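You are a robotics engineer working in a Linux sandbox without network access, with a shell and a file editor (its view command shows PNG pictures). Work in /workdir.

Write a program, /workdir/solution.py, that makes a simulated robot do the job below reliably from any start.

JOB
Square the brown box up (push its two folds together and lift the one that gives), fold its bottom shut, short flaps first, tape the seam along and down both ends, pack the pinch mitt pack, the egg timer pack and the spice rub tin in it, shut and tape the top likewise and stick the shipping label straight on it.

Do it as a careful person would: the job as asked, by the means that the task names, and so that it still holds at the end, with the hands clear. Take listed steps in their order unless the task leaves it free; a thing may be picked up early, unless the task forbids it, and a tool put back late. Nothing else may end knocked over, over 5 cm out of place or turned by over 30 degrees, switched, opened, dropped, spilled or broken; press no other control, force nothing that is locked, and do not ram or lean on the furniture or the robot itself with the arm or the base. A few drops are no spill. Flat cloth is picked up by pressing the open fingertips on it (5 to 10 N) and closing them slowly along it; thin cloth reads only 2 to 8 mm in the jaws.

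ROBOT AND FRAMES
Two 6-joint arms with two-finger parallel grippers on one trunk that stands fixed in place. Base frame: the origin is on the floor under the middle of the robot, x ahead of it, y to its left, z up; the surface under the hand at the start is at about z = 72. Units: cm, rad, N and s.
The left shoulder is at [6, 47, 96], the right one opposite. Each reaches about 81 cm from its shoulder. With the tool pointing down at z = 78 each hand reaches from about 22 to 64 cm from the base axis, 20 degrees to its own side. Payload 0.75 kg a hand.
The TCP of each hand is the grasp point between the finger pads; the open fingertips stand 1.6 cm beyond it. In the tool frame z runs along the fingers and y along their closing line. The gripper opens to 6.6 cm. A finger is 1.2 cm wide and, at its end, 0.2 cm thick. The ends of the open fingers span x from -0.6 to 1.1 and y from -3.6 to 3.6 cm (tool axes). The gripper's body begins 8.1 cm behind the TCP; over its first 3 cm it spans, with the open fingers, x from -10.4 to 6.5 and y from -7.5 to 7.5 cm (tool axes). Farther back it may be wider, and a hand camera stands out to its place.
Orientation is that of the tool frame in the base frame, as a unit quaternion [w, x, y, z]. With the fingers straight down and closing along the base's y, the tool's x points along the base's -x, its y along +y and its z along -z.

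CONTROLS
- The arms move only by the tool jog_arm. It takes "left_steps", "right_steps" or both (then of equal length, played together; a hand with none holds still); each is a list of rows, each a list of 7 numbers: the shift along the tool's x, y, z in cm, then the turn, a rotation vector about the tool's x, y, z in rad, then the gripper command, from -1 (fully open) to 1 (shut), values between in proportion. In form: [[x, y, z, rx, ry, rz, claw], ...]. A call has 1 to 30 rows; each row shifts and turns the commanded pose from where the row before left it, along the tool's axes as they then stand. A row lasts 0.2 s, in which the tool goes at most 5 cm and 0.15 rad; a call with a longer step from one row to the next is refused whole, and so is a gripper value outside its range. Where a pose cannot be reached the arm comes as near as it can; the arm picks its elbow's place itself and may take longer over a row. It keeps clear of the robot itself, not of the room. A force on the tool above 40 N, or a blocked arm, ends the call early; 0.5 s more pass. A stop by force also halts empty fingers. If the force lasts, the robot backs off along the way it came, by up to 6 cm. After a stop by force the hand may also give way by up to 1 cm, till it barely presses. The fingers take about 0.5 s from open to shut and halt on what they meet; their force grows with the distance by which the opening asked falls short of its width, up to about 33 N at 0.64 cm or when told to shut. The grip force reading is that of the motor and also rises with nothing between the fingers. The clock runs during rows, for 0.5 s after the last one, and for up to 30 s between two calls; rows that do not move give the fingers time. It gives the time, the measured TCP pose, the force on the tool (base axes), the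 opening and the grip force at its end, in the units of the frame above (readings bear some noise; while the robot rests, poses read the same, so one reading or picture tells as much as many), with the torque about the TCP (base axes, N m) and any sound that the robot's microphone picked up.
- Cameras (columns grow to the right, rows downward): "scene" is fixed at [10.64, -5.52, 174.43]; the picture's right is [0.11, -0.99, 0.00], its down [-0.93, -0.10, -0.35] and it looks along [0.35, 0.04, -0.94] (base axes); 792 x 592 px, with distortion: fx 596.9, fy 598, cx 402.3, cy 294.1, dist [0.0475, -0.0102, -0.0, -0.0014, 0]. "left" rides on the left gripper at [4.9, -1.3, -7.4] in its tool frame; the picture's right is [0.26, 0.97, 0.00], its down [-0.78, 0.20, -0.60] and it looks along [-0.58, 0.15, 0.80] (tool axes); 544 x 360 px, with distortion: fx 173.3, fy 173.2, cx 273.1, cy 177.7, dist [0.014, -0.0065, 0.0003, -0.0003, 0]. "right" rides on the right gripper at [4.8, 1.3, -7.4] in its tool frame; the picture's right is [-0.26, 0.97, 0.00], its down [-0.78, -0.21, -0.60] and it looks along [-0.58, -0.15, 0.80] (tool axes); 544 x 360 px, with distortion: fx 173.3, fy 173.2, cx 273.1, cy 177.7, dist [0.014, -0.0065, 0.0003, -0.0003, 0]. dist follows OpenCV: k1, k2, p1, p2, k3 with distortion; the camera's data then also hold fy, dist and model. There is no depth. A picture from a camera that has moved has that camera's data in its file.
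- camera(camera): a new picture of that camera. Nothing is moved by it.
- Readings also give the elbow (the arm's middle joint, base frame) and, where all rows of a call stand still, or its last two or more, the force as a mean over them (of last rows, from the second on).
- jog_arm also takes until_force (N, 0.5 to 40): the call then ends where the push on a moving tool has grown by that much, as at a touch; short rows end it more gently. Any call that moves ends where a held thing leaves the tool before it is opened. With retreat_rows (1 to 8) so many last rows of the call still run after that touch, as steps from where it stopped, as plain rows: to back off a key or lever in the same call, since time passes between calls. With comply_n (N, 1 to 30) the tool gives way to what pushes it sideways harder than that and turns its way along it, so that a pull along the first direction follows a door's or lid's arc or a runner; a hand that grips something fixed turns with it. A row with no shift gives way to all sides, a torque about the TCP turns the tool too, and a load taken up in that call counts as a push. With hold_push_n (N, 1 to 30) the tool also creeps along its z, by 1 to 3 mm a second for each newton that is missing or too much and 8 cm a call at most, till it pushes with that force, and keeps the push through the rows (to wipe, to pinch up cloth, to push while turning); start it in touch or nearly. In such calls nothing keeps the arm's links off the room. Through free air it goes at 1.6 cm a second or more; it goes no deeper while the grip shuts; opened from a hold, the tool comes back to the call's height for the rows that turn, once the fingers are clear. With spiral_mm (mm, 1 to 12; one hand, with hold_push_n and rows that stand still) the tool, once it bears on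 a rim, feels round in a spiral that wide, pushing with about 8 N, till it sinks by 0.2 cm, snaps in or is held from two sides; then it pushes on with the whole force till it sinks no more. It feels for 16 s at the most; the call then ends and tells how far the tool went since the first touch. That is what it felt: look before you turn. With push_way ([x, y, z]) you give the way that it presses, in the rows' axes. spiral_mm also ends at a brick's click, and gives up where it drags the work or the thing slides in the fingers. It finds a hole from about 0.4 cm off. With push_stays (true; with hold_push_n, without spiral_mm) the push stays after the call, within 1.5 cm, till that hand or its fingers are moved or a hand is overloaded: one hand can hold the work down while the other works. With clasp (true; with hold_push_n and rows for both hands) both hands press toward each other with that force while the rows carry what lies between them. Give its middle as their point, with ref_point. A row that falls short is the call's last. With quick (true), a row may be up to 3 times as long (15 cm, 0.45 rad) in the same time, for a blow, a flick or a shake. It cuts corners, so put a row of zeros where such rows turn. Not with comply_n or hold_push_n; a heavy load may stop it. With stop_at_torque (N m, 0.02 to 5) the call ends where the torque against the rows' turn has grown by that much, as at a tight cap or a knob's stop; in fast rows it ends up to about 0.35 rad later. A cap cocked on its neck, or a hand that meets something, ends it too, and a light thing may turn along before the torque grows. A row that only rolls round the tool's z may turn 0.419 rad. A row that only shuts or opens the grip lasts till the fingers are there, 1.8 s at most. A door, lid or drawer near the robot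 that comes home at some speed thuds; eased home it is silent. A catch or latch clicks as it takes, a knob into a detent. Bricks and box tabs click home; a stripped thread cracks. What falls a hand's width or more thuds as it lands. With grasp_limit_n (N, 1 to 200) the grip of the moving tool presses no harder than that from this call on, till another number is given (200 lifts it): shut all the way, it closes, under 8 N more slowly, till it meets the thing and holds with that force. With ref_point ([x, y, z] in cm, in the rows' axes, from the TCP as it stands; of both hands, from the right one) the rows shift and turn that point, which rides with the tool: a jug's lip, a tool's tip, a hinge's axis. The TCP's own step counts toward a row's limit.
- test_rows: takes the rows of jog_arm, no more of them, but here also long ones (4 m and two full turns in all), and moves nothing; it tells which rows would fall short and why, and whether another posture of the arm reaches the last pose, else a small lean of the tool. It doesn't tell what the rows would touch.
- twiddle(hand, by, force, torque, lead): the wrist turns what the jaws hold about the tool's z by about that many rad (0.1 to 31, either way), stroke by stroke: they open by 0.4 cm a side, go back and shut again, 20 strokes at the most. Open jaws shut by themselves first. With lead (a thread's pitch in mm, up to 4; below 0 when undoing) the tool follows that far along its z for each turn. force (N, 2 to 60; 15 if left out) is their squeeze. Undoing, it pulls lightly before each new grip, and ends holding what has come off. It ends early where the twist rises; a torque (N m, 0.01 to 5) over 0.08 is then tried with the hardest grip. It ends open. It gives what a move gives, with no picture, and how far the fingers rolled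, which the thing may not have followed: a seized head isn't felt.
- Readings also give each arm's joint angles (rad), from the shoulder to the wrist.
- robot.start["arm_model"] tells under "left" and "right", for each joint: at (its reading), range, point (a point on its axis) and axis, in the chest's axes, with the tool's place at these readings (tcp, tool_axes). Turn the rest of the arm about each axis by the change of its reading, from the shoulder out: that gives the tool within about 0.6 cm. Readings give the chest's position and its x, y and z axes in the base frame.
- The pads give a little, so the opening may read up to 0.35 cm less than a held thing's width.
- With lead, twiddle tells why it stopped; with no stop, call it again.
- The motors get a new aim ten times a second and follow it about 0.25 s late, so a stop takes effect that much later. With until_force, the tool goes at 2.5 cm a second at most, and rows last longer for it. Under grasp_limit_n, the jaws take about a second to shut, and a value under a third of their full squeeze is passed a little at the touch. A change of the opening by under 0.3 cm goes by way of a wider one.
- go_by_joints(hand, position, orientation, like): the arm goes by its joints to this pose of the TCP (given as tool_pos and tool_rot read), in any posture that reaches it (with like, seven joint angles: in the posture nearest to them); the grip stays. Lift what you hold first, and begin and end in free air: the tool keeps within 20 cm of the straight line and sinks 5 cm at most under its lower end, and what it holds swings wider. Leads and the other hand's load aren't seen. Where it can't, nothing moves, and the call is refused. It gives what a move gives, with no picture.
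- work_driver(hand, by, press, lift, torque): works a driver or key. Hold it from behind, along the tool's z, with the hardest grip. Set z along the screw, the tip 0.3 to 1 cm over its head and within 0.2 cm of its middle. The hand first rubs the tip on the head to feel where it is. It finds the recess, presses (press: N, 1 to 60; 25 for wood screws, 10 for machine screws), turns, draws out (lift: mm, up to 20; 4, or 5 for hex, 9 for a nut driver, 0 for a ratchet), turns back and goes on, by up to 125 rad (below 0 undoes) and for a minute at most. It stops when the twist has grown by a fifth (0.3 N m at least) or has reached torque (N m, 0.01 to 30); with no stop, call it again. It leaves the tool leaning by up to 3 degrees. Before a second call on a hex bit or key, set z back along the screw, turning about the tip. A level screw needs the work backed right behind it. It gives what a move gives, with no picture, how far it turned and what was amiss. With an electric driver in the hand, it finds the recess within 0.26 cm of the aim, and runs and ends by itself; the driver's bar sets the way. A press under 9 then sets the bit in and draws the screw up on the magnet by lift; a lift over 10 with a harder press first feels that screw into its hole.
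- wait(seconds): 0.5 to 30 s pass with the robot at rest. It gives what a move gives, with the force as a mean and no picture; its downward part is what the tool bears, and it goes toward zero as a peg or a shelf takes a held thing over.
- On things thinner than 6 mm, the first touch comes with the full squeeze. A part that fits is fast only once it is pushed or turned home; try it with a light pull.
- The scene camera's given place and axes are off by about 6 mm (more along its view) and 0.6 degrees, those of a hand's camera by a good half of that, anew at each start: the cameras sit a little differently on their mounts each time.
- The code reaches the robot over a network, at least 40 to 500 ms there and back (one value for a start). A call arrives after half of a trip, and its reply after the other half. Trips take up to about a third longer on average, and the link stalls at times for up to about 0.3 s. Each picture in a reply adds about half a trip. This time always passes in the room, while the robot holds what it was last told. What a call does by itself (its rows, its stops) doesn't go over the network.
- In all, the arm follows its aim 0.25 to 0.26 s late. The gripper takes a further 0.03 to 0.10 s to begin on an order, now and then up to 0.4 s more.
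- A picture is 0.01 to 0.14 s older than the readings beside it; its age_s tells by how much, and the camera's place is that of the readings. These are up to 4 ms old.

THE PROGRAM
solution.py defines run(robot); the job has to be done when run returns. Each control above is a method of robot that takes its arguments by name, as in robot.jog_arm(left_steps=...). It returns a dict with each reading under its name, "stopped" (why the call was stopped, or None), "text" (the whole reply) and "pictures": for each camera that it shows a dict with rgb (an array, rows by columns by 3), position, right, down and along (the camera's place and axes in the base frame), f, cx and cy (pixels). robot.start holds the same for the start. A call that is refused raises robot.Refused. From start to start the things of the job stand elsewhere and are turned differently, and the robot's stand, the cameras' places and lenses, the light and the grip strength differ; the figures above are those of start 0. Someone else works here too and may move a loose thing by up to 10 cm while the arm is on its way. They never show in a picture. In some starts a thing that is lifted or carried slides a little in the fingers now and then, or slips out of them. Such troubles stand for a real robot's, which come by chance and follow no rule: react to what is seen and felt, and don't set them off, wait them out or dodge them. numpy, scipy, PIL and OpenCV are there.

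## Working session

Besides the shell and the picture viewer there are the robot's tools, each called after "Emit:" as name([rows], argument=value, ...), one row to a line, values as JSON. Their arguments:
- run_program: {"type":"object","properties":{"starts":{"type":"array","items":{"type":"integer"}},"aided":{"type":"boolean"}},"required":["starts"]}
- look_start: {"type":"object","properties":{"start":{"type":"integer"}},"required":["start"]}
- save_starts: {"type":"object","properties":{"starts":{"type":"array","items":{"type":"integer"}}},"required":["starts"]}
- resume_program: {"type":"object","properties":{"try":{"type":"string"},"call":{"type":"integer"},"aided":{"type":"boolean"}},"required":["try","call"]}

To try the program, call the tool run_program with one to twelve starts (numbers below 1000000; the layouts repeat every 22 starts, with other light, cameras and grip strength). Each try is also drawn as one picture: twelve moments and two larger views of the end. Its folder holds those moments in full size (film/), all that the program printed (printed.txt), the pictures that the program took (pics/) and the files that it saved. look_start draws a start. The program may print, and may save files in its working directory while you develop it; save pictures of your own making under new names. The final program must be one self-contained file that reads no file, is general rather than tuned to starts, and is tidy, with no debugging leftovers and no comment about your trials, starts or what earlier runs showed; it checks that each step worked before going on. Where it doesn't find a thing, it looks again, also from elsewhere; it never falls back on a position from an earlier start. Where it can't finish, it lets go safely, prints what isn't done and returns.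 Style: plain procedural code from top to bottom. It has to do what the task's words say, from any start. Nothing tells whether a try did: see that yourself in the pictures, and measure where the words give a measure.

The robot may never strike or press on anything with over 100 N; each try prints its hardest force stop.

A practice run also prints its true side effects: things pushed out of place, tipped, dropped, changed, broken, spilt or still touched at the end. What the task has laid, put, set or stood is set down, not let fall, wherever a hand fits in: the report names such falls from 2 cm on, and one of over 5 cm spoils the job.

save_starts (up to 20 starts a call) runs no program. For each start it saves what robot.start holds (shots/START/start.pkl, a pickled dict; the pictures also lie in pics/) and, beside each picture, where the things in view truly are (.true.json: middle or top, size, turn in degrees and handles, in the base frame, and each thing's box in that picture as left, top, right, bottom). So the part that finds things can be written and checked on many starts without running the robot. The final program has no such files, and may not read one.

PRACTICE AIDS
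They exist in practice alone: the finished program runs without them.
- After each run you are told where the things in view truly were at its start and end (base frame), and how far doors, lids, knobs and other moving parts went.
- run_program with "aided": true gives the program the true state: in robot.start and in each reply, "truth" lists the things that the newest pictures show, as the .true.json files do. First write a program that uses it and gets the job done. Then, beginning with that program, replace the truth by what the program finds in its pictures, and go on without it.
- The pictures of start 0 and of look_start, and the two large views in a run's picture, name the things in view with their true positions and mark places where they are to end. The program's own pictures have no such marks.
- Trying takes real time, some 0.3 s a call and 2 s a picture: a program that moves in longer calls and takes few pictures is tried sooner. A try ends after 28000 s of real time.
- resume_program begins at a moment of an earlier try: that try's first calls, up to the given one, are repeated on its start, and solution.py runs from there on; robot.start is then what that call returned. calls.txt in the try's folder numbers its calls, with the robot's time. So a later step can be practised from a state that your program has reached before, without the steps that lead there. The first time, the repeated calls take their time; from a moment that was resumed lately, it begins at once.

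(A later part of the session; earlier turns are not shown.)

```bash
cd /workdir; cat src/35_things.py
```

```text
# ---------------------------------------------------------------- finding things
# A place is x, y and a heading; that of a thing to pack also has the height of its foot.

SIZES = {'spice rub tin': V(5.6, 5.6, 4.0), 'egg timer pack': V(7.5, 5.0, 3.6), 'pinch mitt pack': V(10.5, 5.2, 4.0)}
TONES = {'spice rub tin': GREEN, 'egg timer pack': BLUE, 'pinch mitt pack': RED}
SOLIDS = {name: prism(circle((0, 0), 2.7), 0, 2.7) if 'tin' in name else cuboid(size, 0.4) for name, size in SIZES.items()}
TIN_TOP, TIN_LID = edge_points(ring_edges(circle((0, 0), 2.55)), 0.3), prism(circle((0, 0), 2.65), 2.75, 4)
TRAY, LABEL_HEIGHT = V(17, 29, 0.8), 7.55
TRAY_SOLID, FEEDER_SOLID = cuboid(TRAY, 1), prism(rectangle(-2.3, 8.4, -5.9, 5.9), 0, 7.4)
LABEL_EDGES = edge_points(ring_edges(rectangle(-5.7, 5.7, -3.8, 3.8)), 0.4)
# The leaflet's board leans back; its drawings are (across, up, half width, half height).
LEAFLET_LEAN = 62
DRAWINGS = edge_points([edge for x, y, a, b in ((-15, 22.3, 2.8, 2), (-5, 23, 3, 3), (5, 23, 2.7, 3), (15, 23.3, 3.2, 2.8),
                                                (-15, 14, 3.6, 3), (-5, 14.3, 4.4, 2.7), (5, 13.3, 3.8, 2.4),
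                                                (-10, 5.2, 4.7, 2.9), (10, 4.8, 5, 3.5))
                        for edge in ring_edges(rectangle(x - a, x + a, y - b, y + b))], 4)
# The gun's axes: u from the handle to the head, v to the left and w up, as it lies on the table.
ROLLER, ROLL, GUN_HEIGHT = V(14.15, -5.05, 0), V(3.6, 0.8, 0), 2.9
HANDLE, HUB = prism(rectangle(-15.3, -2.3, -2.8, -0.6), -1.3, 1.35, 0.4), prism(circle(ROLL, 3.8), 2.5, 2.55)
TAPE_ROLL = prism(circle(ROLL, 5.5), -2.3, 2.5)
TAPE_END = prism(np.vstack([circle(ROLLER, 1.25)[[14, 16, 18, 21, 0, 3]], [(7.3, 4.8, 0)]]), -2.3, 2.5, 0.4)


def standing(place, height=0.0):
    """The axes and the foot of something at a place, so high above the table."""
    return rz(place[2]), V(place[0], place[1], TABLE + height)


def thing_shape(name, creases=True, lid=True):
    def shape(place):
        R, at = standing(place, place[3] - TABLE)
        tin = 'tin' in name
        return joined(outline([(SOLIDS[name], R, at)], [(TIN_LID, R, at)] * tin),
                      *[rim(SOLIDS[name], R, at)] * creases, *[drawn(TIN_TOP, R, at + UP * 4)] * (tin and lid))
    return shape


def tray_shape(place):
    return outline([(TRAY_SOLID, *standing(place))])


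def label_shape(place):
    return drawn(LABEL_EDGES, *standing(place, LABEL_HEIGHT))


def feeder_shape(place):
    """The dark feeder round the label at this place."""
    R, at = standing(place)
    backed = LABEL_EDGES[:, LABEL_EDGES[0, :, 0] > -2] * V(1, 1, -1)[:, None, None]
    return joined(outline([(FEEDER_SOLID, R, at)]), drawn(backed, R, at + UP * LABEL_HEIGHT))


def leaflet_axes(place):
    return rz(place[2]) @ turn((1, 0, 0), LEAFLET_LEAN)


def leaflet_shape(place):
    return drawn(DRAWINGS, leaflet_axes(place), standing(place)[1])


def gun_shape(place):
    stand = standing(place, GUN_HEIGHT)
    return outline([(HANDLE, *stand), (HUB, *stand)], [(TAPE_ROLL, *stand)])


def turns(most, step):
    """Turns in radians of up to so many degrees either way."""
    return np.radians(np.arange(-most, most + 0.1, step))


def refined(cams, shape, tone, start, spread=(1, 1, 0.1), around=0.0):
    """Fits a shape from a start and from places around it. Returns the best numbers and how well they match, 0 to 1."""
    starts = [start] + [start + np.eye(len(start))[i] * by for i in (0, 1) for by in (-around, around) if around]
    fits = [fit_edges(cams, shape, one, spread, lambda cam: 0.3 + 0.7 * tone(cam), (6, 4, 3, 2, 2)) for one in starts]
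    numbers, _, hits, share, _ = max(fits, key=lambda fit: fit[2])
    return numbers, share * min(1, hits / 40)


def find_thing(cams, near, span, name):
    """Finds a thing to pack by the colour of all of it, or of its sides alone in case glare whitens its top."""
    best, tone, is_round = (0.45, None), TONES[name], 'tin' in name
    for shape in (thing_shape(name, creases=False), thing_shape(name, lid=False)):
        place = search(cams, shape, tone, near, span, turns(0 if is_round else 80, 20), 1.4)
        place = search(cams, shape, tone, place, 2, turns(0 if is_round else 15, 5), 0.5)
        place, match = refined(cams, thing_shape(name), tone, place, (1, 1, 0.1, 0.1), 0.8)
        told(name, place, match, contrast(cams, shape(place), tone))
        if match > best[0] and match * contrast(cams, shape(place), tone) > 0.13:
            best = match, place
        if best[0] > 0.85:
            break
    return best[1]


def find_tray(cams, near, span):
    place, match = refined(cams, tray_shape, dim, search(cams, tray_shape, dim, near, span, turns(87, 6), enough=0.12))
    told('tray', place, match, contrast(cams, tray_shape(place), dim, 1))
    return place if match > 0.45 and contrast(cams, tray_shape(place), dim, 1) > 0.08 else None


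def find_label(cams, near, span):
    place = search(cams, feeder_shape, dim, near, span, turns(54, 9), 1.2)
    place, match = refined(cams, label_shape, bright, search(cams, label_shape, bright, place, 1.5, turns(9, 3), 0.4), around=0.6)
    told('label', place, match, contrast(cams, label_shape(place), bright))
    return place if match > 0.55 and contrast(cams, label_shape(place), bright) > 0.15 else None


def find_gun(cams, near, span):
    place, match = refined(cams, gun_shape, RED, search(cams, gun_shape, RED, near, span, turns(60, 6)))
    told('gun', place, match, contrast(cams, gun_shape(place), RED))
    return place if match > 0.45 and contrast(cams, gun_shape(place), RED) > 0.45 else None


def find_leaflet(cams, near, span):
    place = search(cams, leaflet_shape, dim, near, span, turns(28, 4), 1.5)
    place = search(cams, leaflet_shape, dim, place, 2, turns(4, 1), 0.8)
    told('leaflet', place, 0, contrast(cams, leaflet_shape(place), dim))
    return place if contrast(cams, leaflet_shape(place), dim) > 0.09 else None


def look_for(what, hand, find, near, span, *more, distance=22):
    """Finds a thing with a hand's camera; if it is not where expected, with the scene camera's help or from elsewhere."""
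    for shift, swing, rise in ((0, 0, 65), (0, 50, 50), (0, -50, 65), (12, 0, 50), (-12, 0, 65)):
        target = V(near[0], near[1] + shift, TABLE + 3)
        cam = watch(hand, target, distance + abs(shift) / 2, bearing(hand, target) + swing, (rise, 115 - rise, 80, 35))
        place = find([cam], near, np.add(span, abs(shift)), *more)
        if place is not None:
            return place
        hint = find([look('scene')], near, np.add(span, 15), *more)
        near, distance = near if hint is None else hint, distance + 2
    raise Trouble('the %s is not to be seen' % what)


def hover_over(what, hand, approach, find, place, *more):
    """Brings a hand close to a thing, and follows the thing if its camera then shows it elsewhere. Returns its place.

    approach(place) gives the joint angles and the opening to go to.
    """
    for _ in range(4):
        travel(hand, *approach(place))
        settle(hand)
        seen = find([look(hand)], place, 12, *more)
        if seen is not None and np.hypot(*(seen - place)[:2]) < 1.5 and abs(seen[2] - place[2]) < 0.15:
            return seen
        place = look_for(what, hand, find, place if seen is None else seen, 12, *more)
    raise Trouble('the %s is not where the hand expects it' % what)


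def check_unmoved(what, shape, tone, place, cameras=(*HANDS, 'scene'), least=0.3):
    """With a hand about to touch a thing, makes sure that it shows where it was seen, and no better elsewhere."""
    cams = [look(name) for name in cameras]
    now = search(cams, shape, tone, place, 11, turns(24, 6), 1.2)
    before, after = (contrast(cams, shape(one), tone, 1) for one in (place, now))
    note('     unmoved', what, round(before, 2), round(after, 2), (now - place)[:3])
    if before < least or np.linalg.norm((now - place)[:3] * V(1, 1, 12)) > 1.6 and after > before + 0.2:
        raise Trouble('the %s has been moved' % what)


def note_thing(name, place):
    S[name] = place
    S['room'][name] = [block((place[0], place[1], place[3] + SIZES[name][2] / 2), SIZES[name], rz(place[2]))]


def note_gun(place):
    S['gun'] = place
    G, middle = standing(place, GUN_HEIGHT)
    S['room']['gun'] = [block(middle + G @ ROLL, (11, 4.6, 5.8), G @ rz(angle)) for angle in np.radians((0, 45, 90, 135))]
    S['room']['gun'] += [block(middle + G @ V(-8.5, -1.7, -0.7), (13.6, 2.4, 4.4), G), block(middle + G @ V(11, -3, 0), (9, 6.6, 5.8), G)]


def note_label(place):
    S['label'] = place
    R, at = standing(place, 3.75)
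    S['room']['feeder'] = [block(at + R[:, 0] * 3, (10.8, 11.8, 7.5), R)]
    S['room']['label'] = [block(at + UP * 3.8, (11.4, 7.6, 0.2), R)]
```

```bash
cd /workdir; cat src/60_gun.py; cat dev/e62.py
```

```text
# ---------------------------------------------------------------- the tape gun
# A grip is the tool's pose in the gun's axes.

GUN_TO_TOOL = frame(-UP, V(0, 1, 0))
SHALLOW, DEEP = at_tip(V(-5.5, -1.7, -2.45), GUN_TO_TOOL), (V(-5.8, -1.7, -3.9), GUN_TO_TOOL)
GUN = np.vstack([circle(ROLLER, 1.2)[::2] + UP * w for w in (-2.9, 2.6)] + [circle(ROLL, 5.5) + UP * w for w in (-2.5, 2.5)]
                + [[(u, v, w) for v in (-2.8, -0.6) for u, w in ((-4, -2.9), (-15.3, -1.5), (-15.3, 1.5))]])


def gun_tool(roller, G, grip):
    """The tool pose that puts the held gun's roller at a point, with the gun's axes G."""
    return roller + G @ (grip[0] - ROLLER), G @ grip[1]


def carry_gun(grip):
    S['gun grip'] = grip
    S['held']['right'] = (GUN - grip[0]) @ grip[1]
    S['weight']['right'] = (V(3, -0.5, 0) - grip[0]) @ grip[1], UP * 4.0


def upright(heading, lean):
    """The gun's axes when it stands on its roller and leans toward a level heading (rad), the way it is drawn."""
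    way = rz(heading)[:, 0]
    u, w = -UP * cosd(lean) - way * sind(lean), np.cross(UP, way)
    return np.column_stack([u, np.cross(w, u), w])


def roll_over(place, grip):
    """Tool poses that come down to the lying gun, roll it up with its head resting on the table, and lift it upright.

    Also returns the joint angles to begin from.
    """
    G0, foot = standing(place)
    p = foot + G0 @ ((grip[0] + V(0, 0.2, 0)) * V(1, 1, 0))
    solid = np.vstack([GUN - grip[0], (hand_points('right', 1.5) + V(0, 0, 0.45)) @ grip[1].T])

    def way(swing):
        tools = []
        for angle in range(0, 91, 10):
            heading = place[2] + np.radians(swing) * angle / 90
            G = rz(heading) @ turn((1, 0, 0), angle) @ turn((0, 0, 1), -np.interp(angle, (45, 90), (0, 20)))
            tools.append((p - UP * (solid @ G.T)[:, 2].min() - G0[:, 1] * 3 * angle / 90, G @ grip[1]))
        lifted = tools[-1][0] + UP * 17 + G0[:, 0] * 6, upright(heading + np.pi, 20) @ grip[1]
        return from_above(tools[0], 7) + tools[1:] + [lifted, shifted(lifted, V(-2, 8, 8))]

    swing, q = choose('right', way, (0, -12, -24, -36, -48), ['gun', 'table'], 1.5)
    return way(swing), q


def take_gun():
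    """Grips the gun's handle where it lies and rolls it upright."""
    def above(place):
        note_gun(place)
        return roll_over(place, SHALLOW)[1], 5.0

    seen = look_for('tape gun', 'right', find_gun, S['gun'], 12, distance=24)
    place = hover_over('tape gun', 'right', above, find_gun, seen)
    if not S['goes'] and np.hypot(*(place - S['gun place'])[:2]) > 4:
        S['gun place'] = place
    way = roll_over(place, SHALLOW)[0][1:]
    move(right=shifted(way[0], UP * 3), step=1.5)
    settle('right')
    check_unmoved('tape gun', gun_shape, RED, place, ['right'], -1)
    move(right=way[0], step=1)
    settle('right')
    set_grip('right', 0)
    show('gun', ['right'])
    check_grip('right', 'tape gun', 1.2, 2.8)
    del S['room']['gun']
    move(right=way[1:-2], step=1, twist=0.08)
    carry_gun(SHALLOW)
    S['put back']['right'] = lay_gun
    move(right=way[-2:], step=1.5, twist=0.1)
    check_grip('right', 'tape gun', 1.2, 2.8)


def deepen_grip():
    """The left hand holds the gun while the right takes it deeper in its fingers, where it cannot twist."""
    G, roller = upright(np.pi, 10), V(36, -10, 99)
    travel('right', gun_tool(roller, G, S['gun grip']))
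    settle('right')
    grasp = roller + G @ (V(-12.1, -1.7, 0) - ROLLER), frame(G[:, 2], -G[:, 1])
    shallow, deep = gun_tool(roller, G, SHALLOW), gun_tool(roller, G, DEEP)
    travel('left', shifted(grasp, -G[:, 2] * 8), 5.0)
    settle('left')
    state('before handover', 'left')
    check_grip('right', 'tape gun', 1.2, 2.8)
    move(left=grasp, step=1.2)
    set_grip('left', 0)
    show('both')
    check_grip('left', 'tape gun', 1.2, 2.8)
    del S['weight']['right']
    set_grip('right', 3.6)
    move(right=[shifted(shallow, -G[:, 0] * 0.7), shifted(deep, -G[:, 0] * 0.3), deep], step=0.5, rest=2, until_force=40)
    show('in')
    went_in = np.linalg.norm(pose('right')[0] - deep[0]) < 0.9
    if not went_in:
        move(right=shallow, step=0.5, until_force=40)
    set_grip('right', 0)
    carry_gun(DEEP if went_in else SHALLOW)
    set_grip('left', 5)
    move(left=shifted(grasp, -G[:, 2] * 12), step=2)
    show('deep')
    check_grip('right', 'tape gun', 0.7, 2.4 * went_in)


def lay_gun():
    """Lays the gun down on its side where it belongs."""
    way = roll_over(S['gun place'], S['gun grip'])[0][:0:-1]
    travel('right', ease('right', way)[1])
    move(right=[way[1], shifted(way[2], UP * 3)], step=1.5, twist=0.1)
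    touch('right', -UP * 2.5, 22, 0.5)
    heights = np.linspace(aim('right')[0][2] - way[2][0][2] - 0.2, 0.3, len(way) - 4)
    note('   gun down', heights[0])
    move(right=[shifted(tool, UP * height) for tool, height in zip(way[3:-1], heights)] + way[-1:], step=1, twist=0.08)
    show('laid', ['right'])
    forget_load('right')
    set_grip('right', 2.6)
    set_grip('right', 5)
    move(right=shifted(way[-1], UP * 9), step=1.5)
    note_gun(S['gun place'])
    note_gun(look_for('tape gun', 'right', find_gun, S['gun'], 12, distance=24))


# ---------------------------------------------------------------- taping
# A stop of the roller is how much nearer than the box's middle it is, how far above the top, and the gun's lean.

def roller_pose(place, top, near, height, lean):
    middle, along, _ = box_axes(place)
    return middle - along * near + UP * (top + height), upright(place[2] + np.pi, lean)


def taping_ease(place, top):
    """How easily the right arm draws the gun over a box at this place, and from which joint angles."""
    stops = ((-4, 9, 15), (-15.5, 4, 17), (-15.7, -4.8, 17), (-12.3, 1.6, 17), (11.5, 1.2, 30), (13.6, -5.5, 50), (17, -5, 30), (18, 5, 20))
    poses, blocks = [roller_pose(place, top, *stop) for stop in stops], room(['box', 'gun', 'table'])
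    score, q = ease('right', [gun_tool(*one, DEEP) for one in poses], blocks, 1.5)
    return min(score, 0.4 + clearance(np.vstack([roller + (GUN - ROLLER) @ G.T for roller, G in poses]), blocks) / 3), q


def taping_place(rim):
    def ease_at(place):
        return min(fold_ease(place, rim, False), taping_ease(place, rim)[0] + 0.3)

    return best_place(V(39.5, -14, np.radians(3)), (38.5, 39.5, 40.5), np.arange(-20, -10, 1.5), (0, 3, 6), ease_at)


def pinning_ways(place, top):
    """Two ways for the open left hand: down astride the near part of the seam, and from there over to the left flap."""
    middle, along, across = box_axes(place)

    def ways(style):
        first, second, dip = style

        def tool(near, left, height, angle, lean=50):
            back = -along * cosd(angle) + across * sind(angle)
            return at_tip(middle - along * near + across * left + UP * (top + height), frame(leaning(-back, lean), np.cross(back, UP)))

        return ([tool(6, 0, height, first) for height in (8, 2.5, 0)],
                [tool(6, 0, 4, first), tool(6, 9, 4, first, dip), tool(3, 11, 4, 60, dip), tool(0, 5.8, 3, second), tool(0, 5.8, 0, second)])

    styles = [(first, second, dip) for dip in (30, 50) for second in (90, 100, 80) for first in (25, 18, 33)]
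    style, q = choose('left', lambda style: sum(ways(style), []), styles, ['box'], 6.6)
    return (q, *ways(style))


def press_down(hand, tool, newtons):
    """Presses the fingertips down with a force, on a surface that is about where this pose has them."""
    for _ in range(2):
        move(**{hand: pressing(hand, tool, tool[0] + tool[1][:, 2] * 1.6, -UP * newtons)}, step=0.5, rest=2)
        lower = tool[0][2] - pose(hand)[0][2]
        note('     press', hand, round(-lower, 2), force(hand).round())
        if lower < 0.25:
            return
        tool = shifted(tool, -UP * min(lower, 1))


def line_gun_up(top):
    """Holds the gun over the seam, and measures with the left camera how it sits in the hand."""
    travel('right', taping_ease(S['box'], top)[1])
    settle('right')
    p, R = pose('right')

    def placed(slip):
        G = R @ DEEP[1].T @ rot(slip[3:])
        return G, p - G @ (DEEP[0] - slip[[0, 2, 1]])

    def shape(slip):
        stand = placed(slip)
        return joined(outline([(TAPE_ROLL, *stand), (TAPE_END, *stand)]), outline([(HANDLE, *stand)], [(TAPE_ROLL, *stand)]))

    G, middle = placed(np.zeros(6))
    cams = [watch('left', middle + G @ V(6, -2, 0), 19, np.degrees(S['box'][2]) + heading, (15, 30, 0)) for heading in (175, 150)]
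    slip, match = refined(cams, shape, lambda cam: np.maximum(ORANGE(cam), RED(cam)), np.zeros(6), (1, 1, 0.3, 0.02, 0.08, 0.02), 1.5)
    G, middle = placed(slip)
    note('   gun slip', slip[:3], np.degrees(slip[3:]), round(match, 2), 'ERR', 'red tape gun' in H['truth'] and (middle - H['truth']['red tape gun']['centre']) @ G)
    if match < 0.35:
        raise Trouble('the tape gun does not sit in the hand as it should')
    carry_gun(((p - middle) @ G, G.T @ R))


def draw_tape(place, top):
    """Draws the tape up the far end, along the seam and down the near end, and cuts it there."""
    middle, along, across = box_axes(place)
    off = np.zeros(2)  # how much nearer and higher than expected the roller meets the box
    start = -4.1 if S['stance'] == 'upright' else -4.8  # on the upright box, just above the end of the bottom's tape

    def roller_at(near, height, lean, toward=0.0, upward=0.0):
        point, G = roller_pose(place, top, near + off[0], height + off[1], lean)
        return pressing('right', gun_tool(point, G, S['gun grip']), point, -along * toward + UP * upward)

    def roller():
        p, R = pose('right')
        return p + R @ S['gun grip'][1].T @ (ROLLER - S['gun grip'][0])

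    def nearness():
        return (middle - roller()) @ along

    def twist():
        return V(*S['reading']['right_wrist_torque']) @ across

    def draw(*stops, step=0.5, rest=1):
        """Returns how far above the top the roller has got."""
        move(right=[roller_at(*stop) for stop in stops], step=step, twist=0.06, rest=rest)
        note(str(V(*stops[-1])), '[%d] roller a %.2f z %.2f y %.2f' % (H['n'], (middle - roller()) @ along, roller()[2] - TABLE - top, (roller() - middle) @ across), 'F', force('right').round(), 'T %.2f' % twist(), gap('right'), off)
        return roller()[2] - TABLE - top - off[1]

    def press_on_wall(*stop):
        """The twist on the wrist tells how hard the roller presses; where it pries the fingers apart, that has to do."""
        free, shut, lever, inward = twist(), gap('right'), (pose('right')[0] - roller())[2] / 100, np.sign(stop[3])
        for _ in range(4):
            draw(stop, rest=3)
            missing = (stop[3] + (twist() - free) / lever) * inward
            note('     missing %.1f' % missing)
            if missing < 1.2 or gap('right') > shut + 0.11:
                return
            if (nearness() - stop[0]) * inward > 2.2:
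                break
            off[0] += inward * missing / 2.6
        raise Trouble('the box slides away from the tape gun')

    draw((-13, 8, 17), (-15.5, 4, 17), (-15.7, 1, 17), step=2)
    q, astride, aside = pinning_ways(place, top)
    travel('left', q, 6.6)
    check_box_unmoved()
    settle('left')
    move(left=astride[1], step=0.7)
    press_down('left', astride[2], 20)
    draw((-15.7, start, 17), step=1)
    settle('right')
    S['heard'] = ''
    press_on_wall(-13.6, start, 17, 6.2)
    late = np.clip(nearness() + 12.9, 0, 1.5)
    lag = -0.8 - draw((-13.6, -0.8, 17, 6.2, 2))
    note('     stretch far end')
    if 'rip' not in S['heard']:
        raise Trouble('no tape came off the roll on the far end')
    corner = [(-13.4, 0.2 + lag, 17, 5, 2), (-12.9, 1.0 + lag, 17, 3.5, 2), (-12.3, 1.6 + lag, 17, 1.5, 2), (-11.5, 1.6 + lag, 17, 0.5)]
    for off[:] in late + V(0, 0.6, 1.2):
        draw(*corner)
        height, corner = draw((-11.5, 1.2, 17, 0.5, -10), rest=2), corner[-2:]
        if nearness() > -11.95 + late:
            break
    else:
        raise Trouble('the tape gun does not get round the far edge')
    off[1] += np.clip(height - 1.2, -1.5, 1.2)
    draw((-11.5, 1.2, 17, 0.5, -10), (-2, 1.2, 17, 0.5, -10))
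    off[0] = 0
    move(left=aside[:-1], grips={'left': 3.0}, step=2)
    settle('left')
    press_down('left', aside[-1], 21)
    off[1] += np.clip(draw((7, 1.2, 23, 0.5, -10)) - 1.2, -0.6, 0.6)
    draw((10.5, 1.2, 25, 0.5, -10), (11.3, 1.2, 30, 0.5, -7))
    note('     stretch seam')
    draw((12.8, 0.9, 40, 0, -3), (14, -0.3, 50), rest=0)
    while draw((14.4, -1.5, 50), rest=2) > -0.7:
        off[0] += 0.7
        if off[0] > 3:
            raise Trouble('the tape gun does not get round the near edge')
    press_on_wall(13.6, -1.5, 50, -6.2)
    draw((13.6, -5.5, 50, -6.2, -1))
    note('     stretch near end')
    draw((13.6, -5.5, 34, -3))
    draw((17, -5, 30), (18, 5, 20), step=1)
    move(left=shifted(aim('left'), across * 8 + UP * 10), step=2)


def tape_contrast(cam, top):
    """How well the tape stands out from the card beside it, at points down the near wall and along the seam."""
    place = refined([cam], box_shape(S['stance']), CARD, S['box'], (0.3, 0.3, 0.02, 0.02, 0.01, 0.01, 0.01, 0.01))[0]
    middle, along, across = box_axes(place)
    stretches = [(-along * LONG - UP * down, -along) for down in np.arange(1.2, 4.9, 0.3)]
    line, normals = np.swapaxes(stretches + [(along * out, UP) for out in range(-11, 12)], 0, 1)
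    line = line + middle + UP * top
    pixels = project(cam, line[:, None] + across * V(-1.1, -0.7, 0.7, 1.1, -4.4, -3.8, 3.8, 4.4)[:, None])
    colour = np.log(sample(cam['soft'], pixels) + 8)
    seen = (sample(cam['free'], pixels).min(1) > 0.5) & (((cam['position'] - line) * normals).sum(1) > 3)
    differs = np.linalg.norm(colour[:, :4].mean(1) - colour[:, 4:].mean(1), axis=1) * seen
    note('   tape', H['n'], (place - S['box'])[:3], *[' '.join('%d' % (100 * x) for x in part[::2]) + ' |' for part in np.split(differs, [13])])
    return differs


def seam_is_taped(top):
    """Tells whether the flaps stay shut and the tape shows along the seam and down the near end."""
    if find_box(*[(box_numbers(S['box'], 90, long), S['stance']) for long in (90, 50)]):
        return False
    middle, along, _ = box_axes(S['box'])
    shows = 0
    for near, distance, heading, rise in ((LONG, 11, 195, 48), (2, 16, 200, 70), (LONG, 11, 230, 45), (0, 16, 260, 55)):
        cam = watch('right', middle - along * near + UP * top, distance, np.degrees(S['box'][2]) + heading, (rise, rise + 10), [-1])
        shows = np.maximum(shows, tape_contrast(cam, top))
        if shows.min() > 0.16:
            return True
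    return False


def tape_seam():
    top = RIMS[S['stance']] + 0.12
    if S['goes'] and seam_is_taped(top):
        return
    bring_box(taping_place(RIMS[S['stance']]), 2.5, 6)
    take_gun()
    deepen_grip()
    line_gun_up(top)
    draw_tape(S['box'][:3], top)
    th('taped')
    lay_gun()
    if not seam_is_taped(top):
        raise Trouble('the tape has not stuck all the way')
N = dict(lean=50, first=-1.5, more=0.0, F=6.2)
_s = open('/workdir/src/60_gun.py').read()
_s = _s[_s.index('def draw_tape'):_s.index('def tape_contrast')]
_a, _b = _s.index("    draw((12.8, 0.9, 40"), _s.index("    draw((13.6, -5.5, 34")
exec(_s[:_a] + '''    L = N['lean']
    draw((12.8, 0.9, min(L, 40), 0, -3), (14, -0.3, L), rest=0)
    draw((14.4, N['first'], L), rest=2)
    press_on_wall(13.6, N['first'], L, -N['F'])
    off[0] -= N['more']
    draw((13.6, N['first'], L, -N['F']), rest=3)
    for z in np.arange(N['first'] - 0.5, -5.6, -0.5):
        draw((13.6, round(z, 1), L, -N['F'], -1), rest=0)
        if abs(z + 3) < 0.2:
            state('near'); G = pose('right')[1] @ S['gun grip'][1].T
            note('LEAN hand %.1f' % np.degrees(np.arccos(-G[2, 0])), {k: v for k, v in H['truth'].get('red tape gun', {}).items() if k in ('yaw', 'tilt', 'centre', 'axes')})
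''' + _s[_b:])
def tape_seam():
    top = RIMS[S['stance']] + 0.12
    bring_box(taping_place(RIMS[S['stance']]), 2.5, 6)
    take_gun()
    deepen_grip()
    for change in (dict(lean=40), dict(lean=44), dict(lean=47), dict(first=-0.5, more=1.0), dict(more=1.5), dict(lean=56), dict(lean=56, F=4.5), dict(F=4.5)):
        N.update(dict(lean=50, first=-1.5, more=0.0, F=6.2), **change)
        note('TRIAL', change)
        find_box_left()
        line_gun_up(top)
        try: draw_tape(S['box'][:3], top)
        except Trouble as e:
            note('failed', e); draw_back('right'); draw_back('left')
        th('taped')
def find_box_left():
    cams = [watch('left', V(*S['box'][:2], 88), 24), look('scene')]
    S['box'] = refined(cams, box_shape(S['stance']), CARD, S['box'], (1, 1, 0.05, 0.02, 0.01, 0.01, 0.01, 0.01))[0]
    note('box', S['box'][:3])
STEPS = STEPS[:6] + (('tape', tape_seam),)
```

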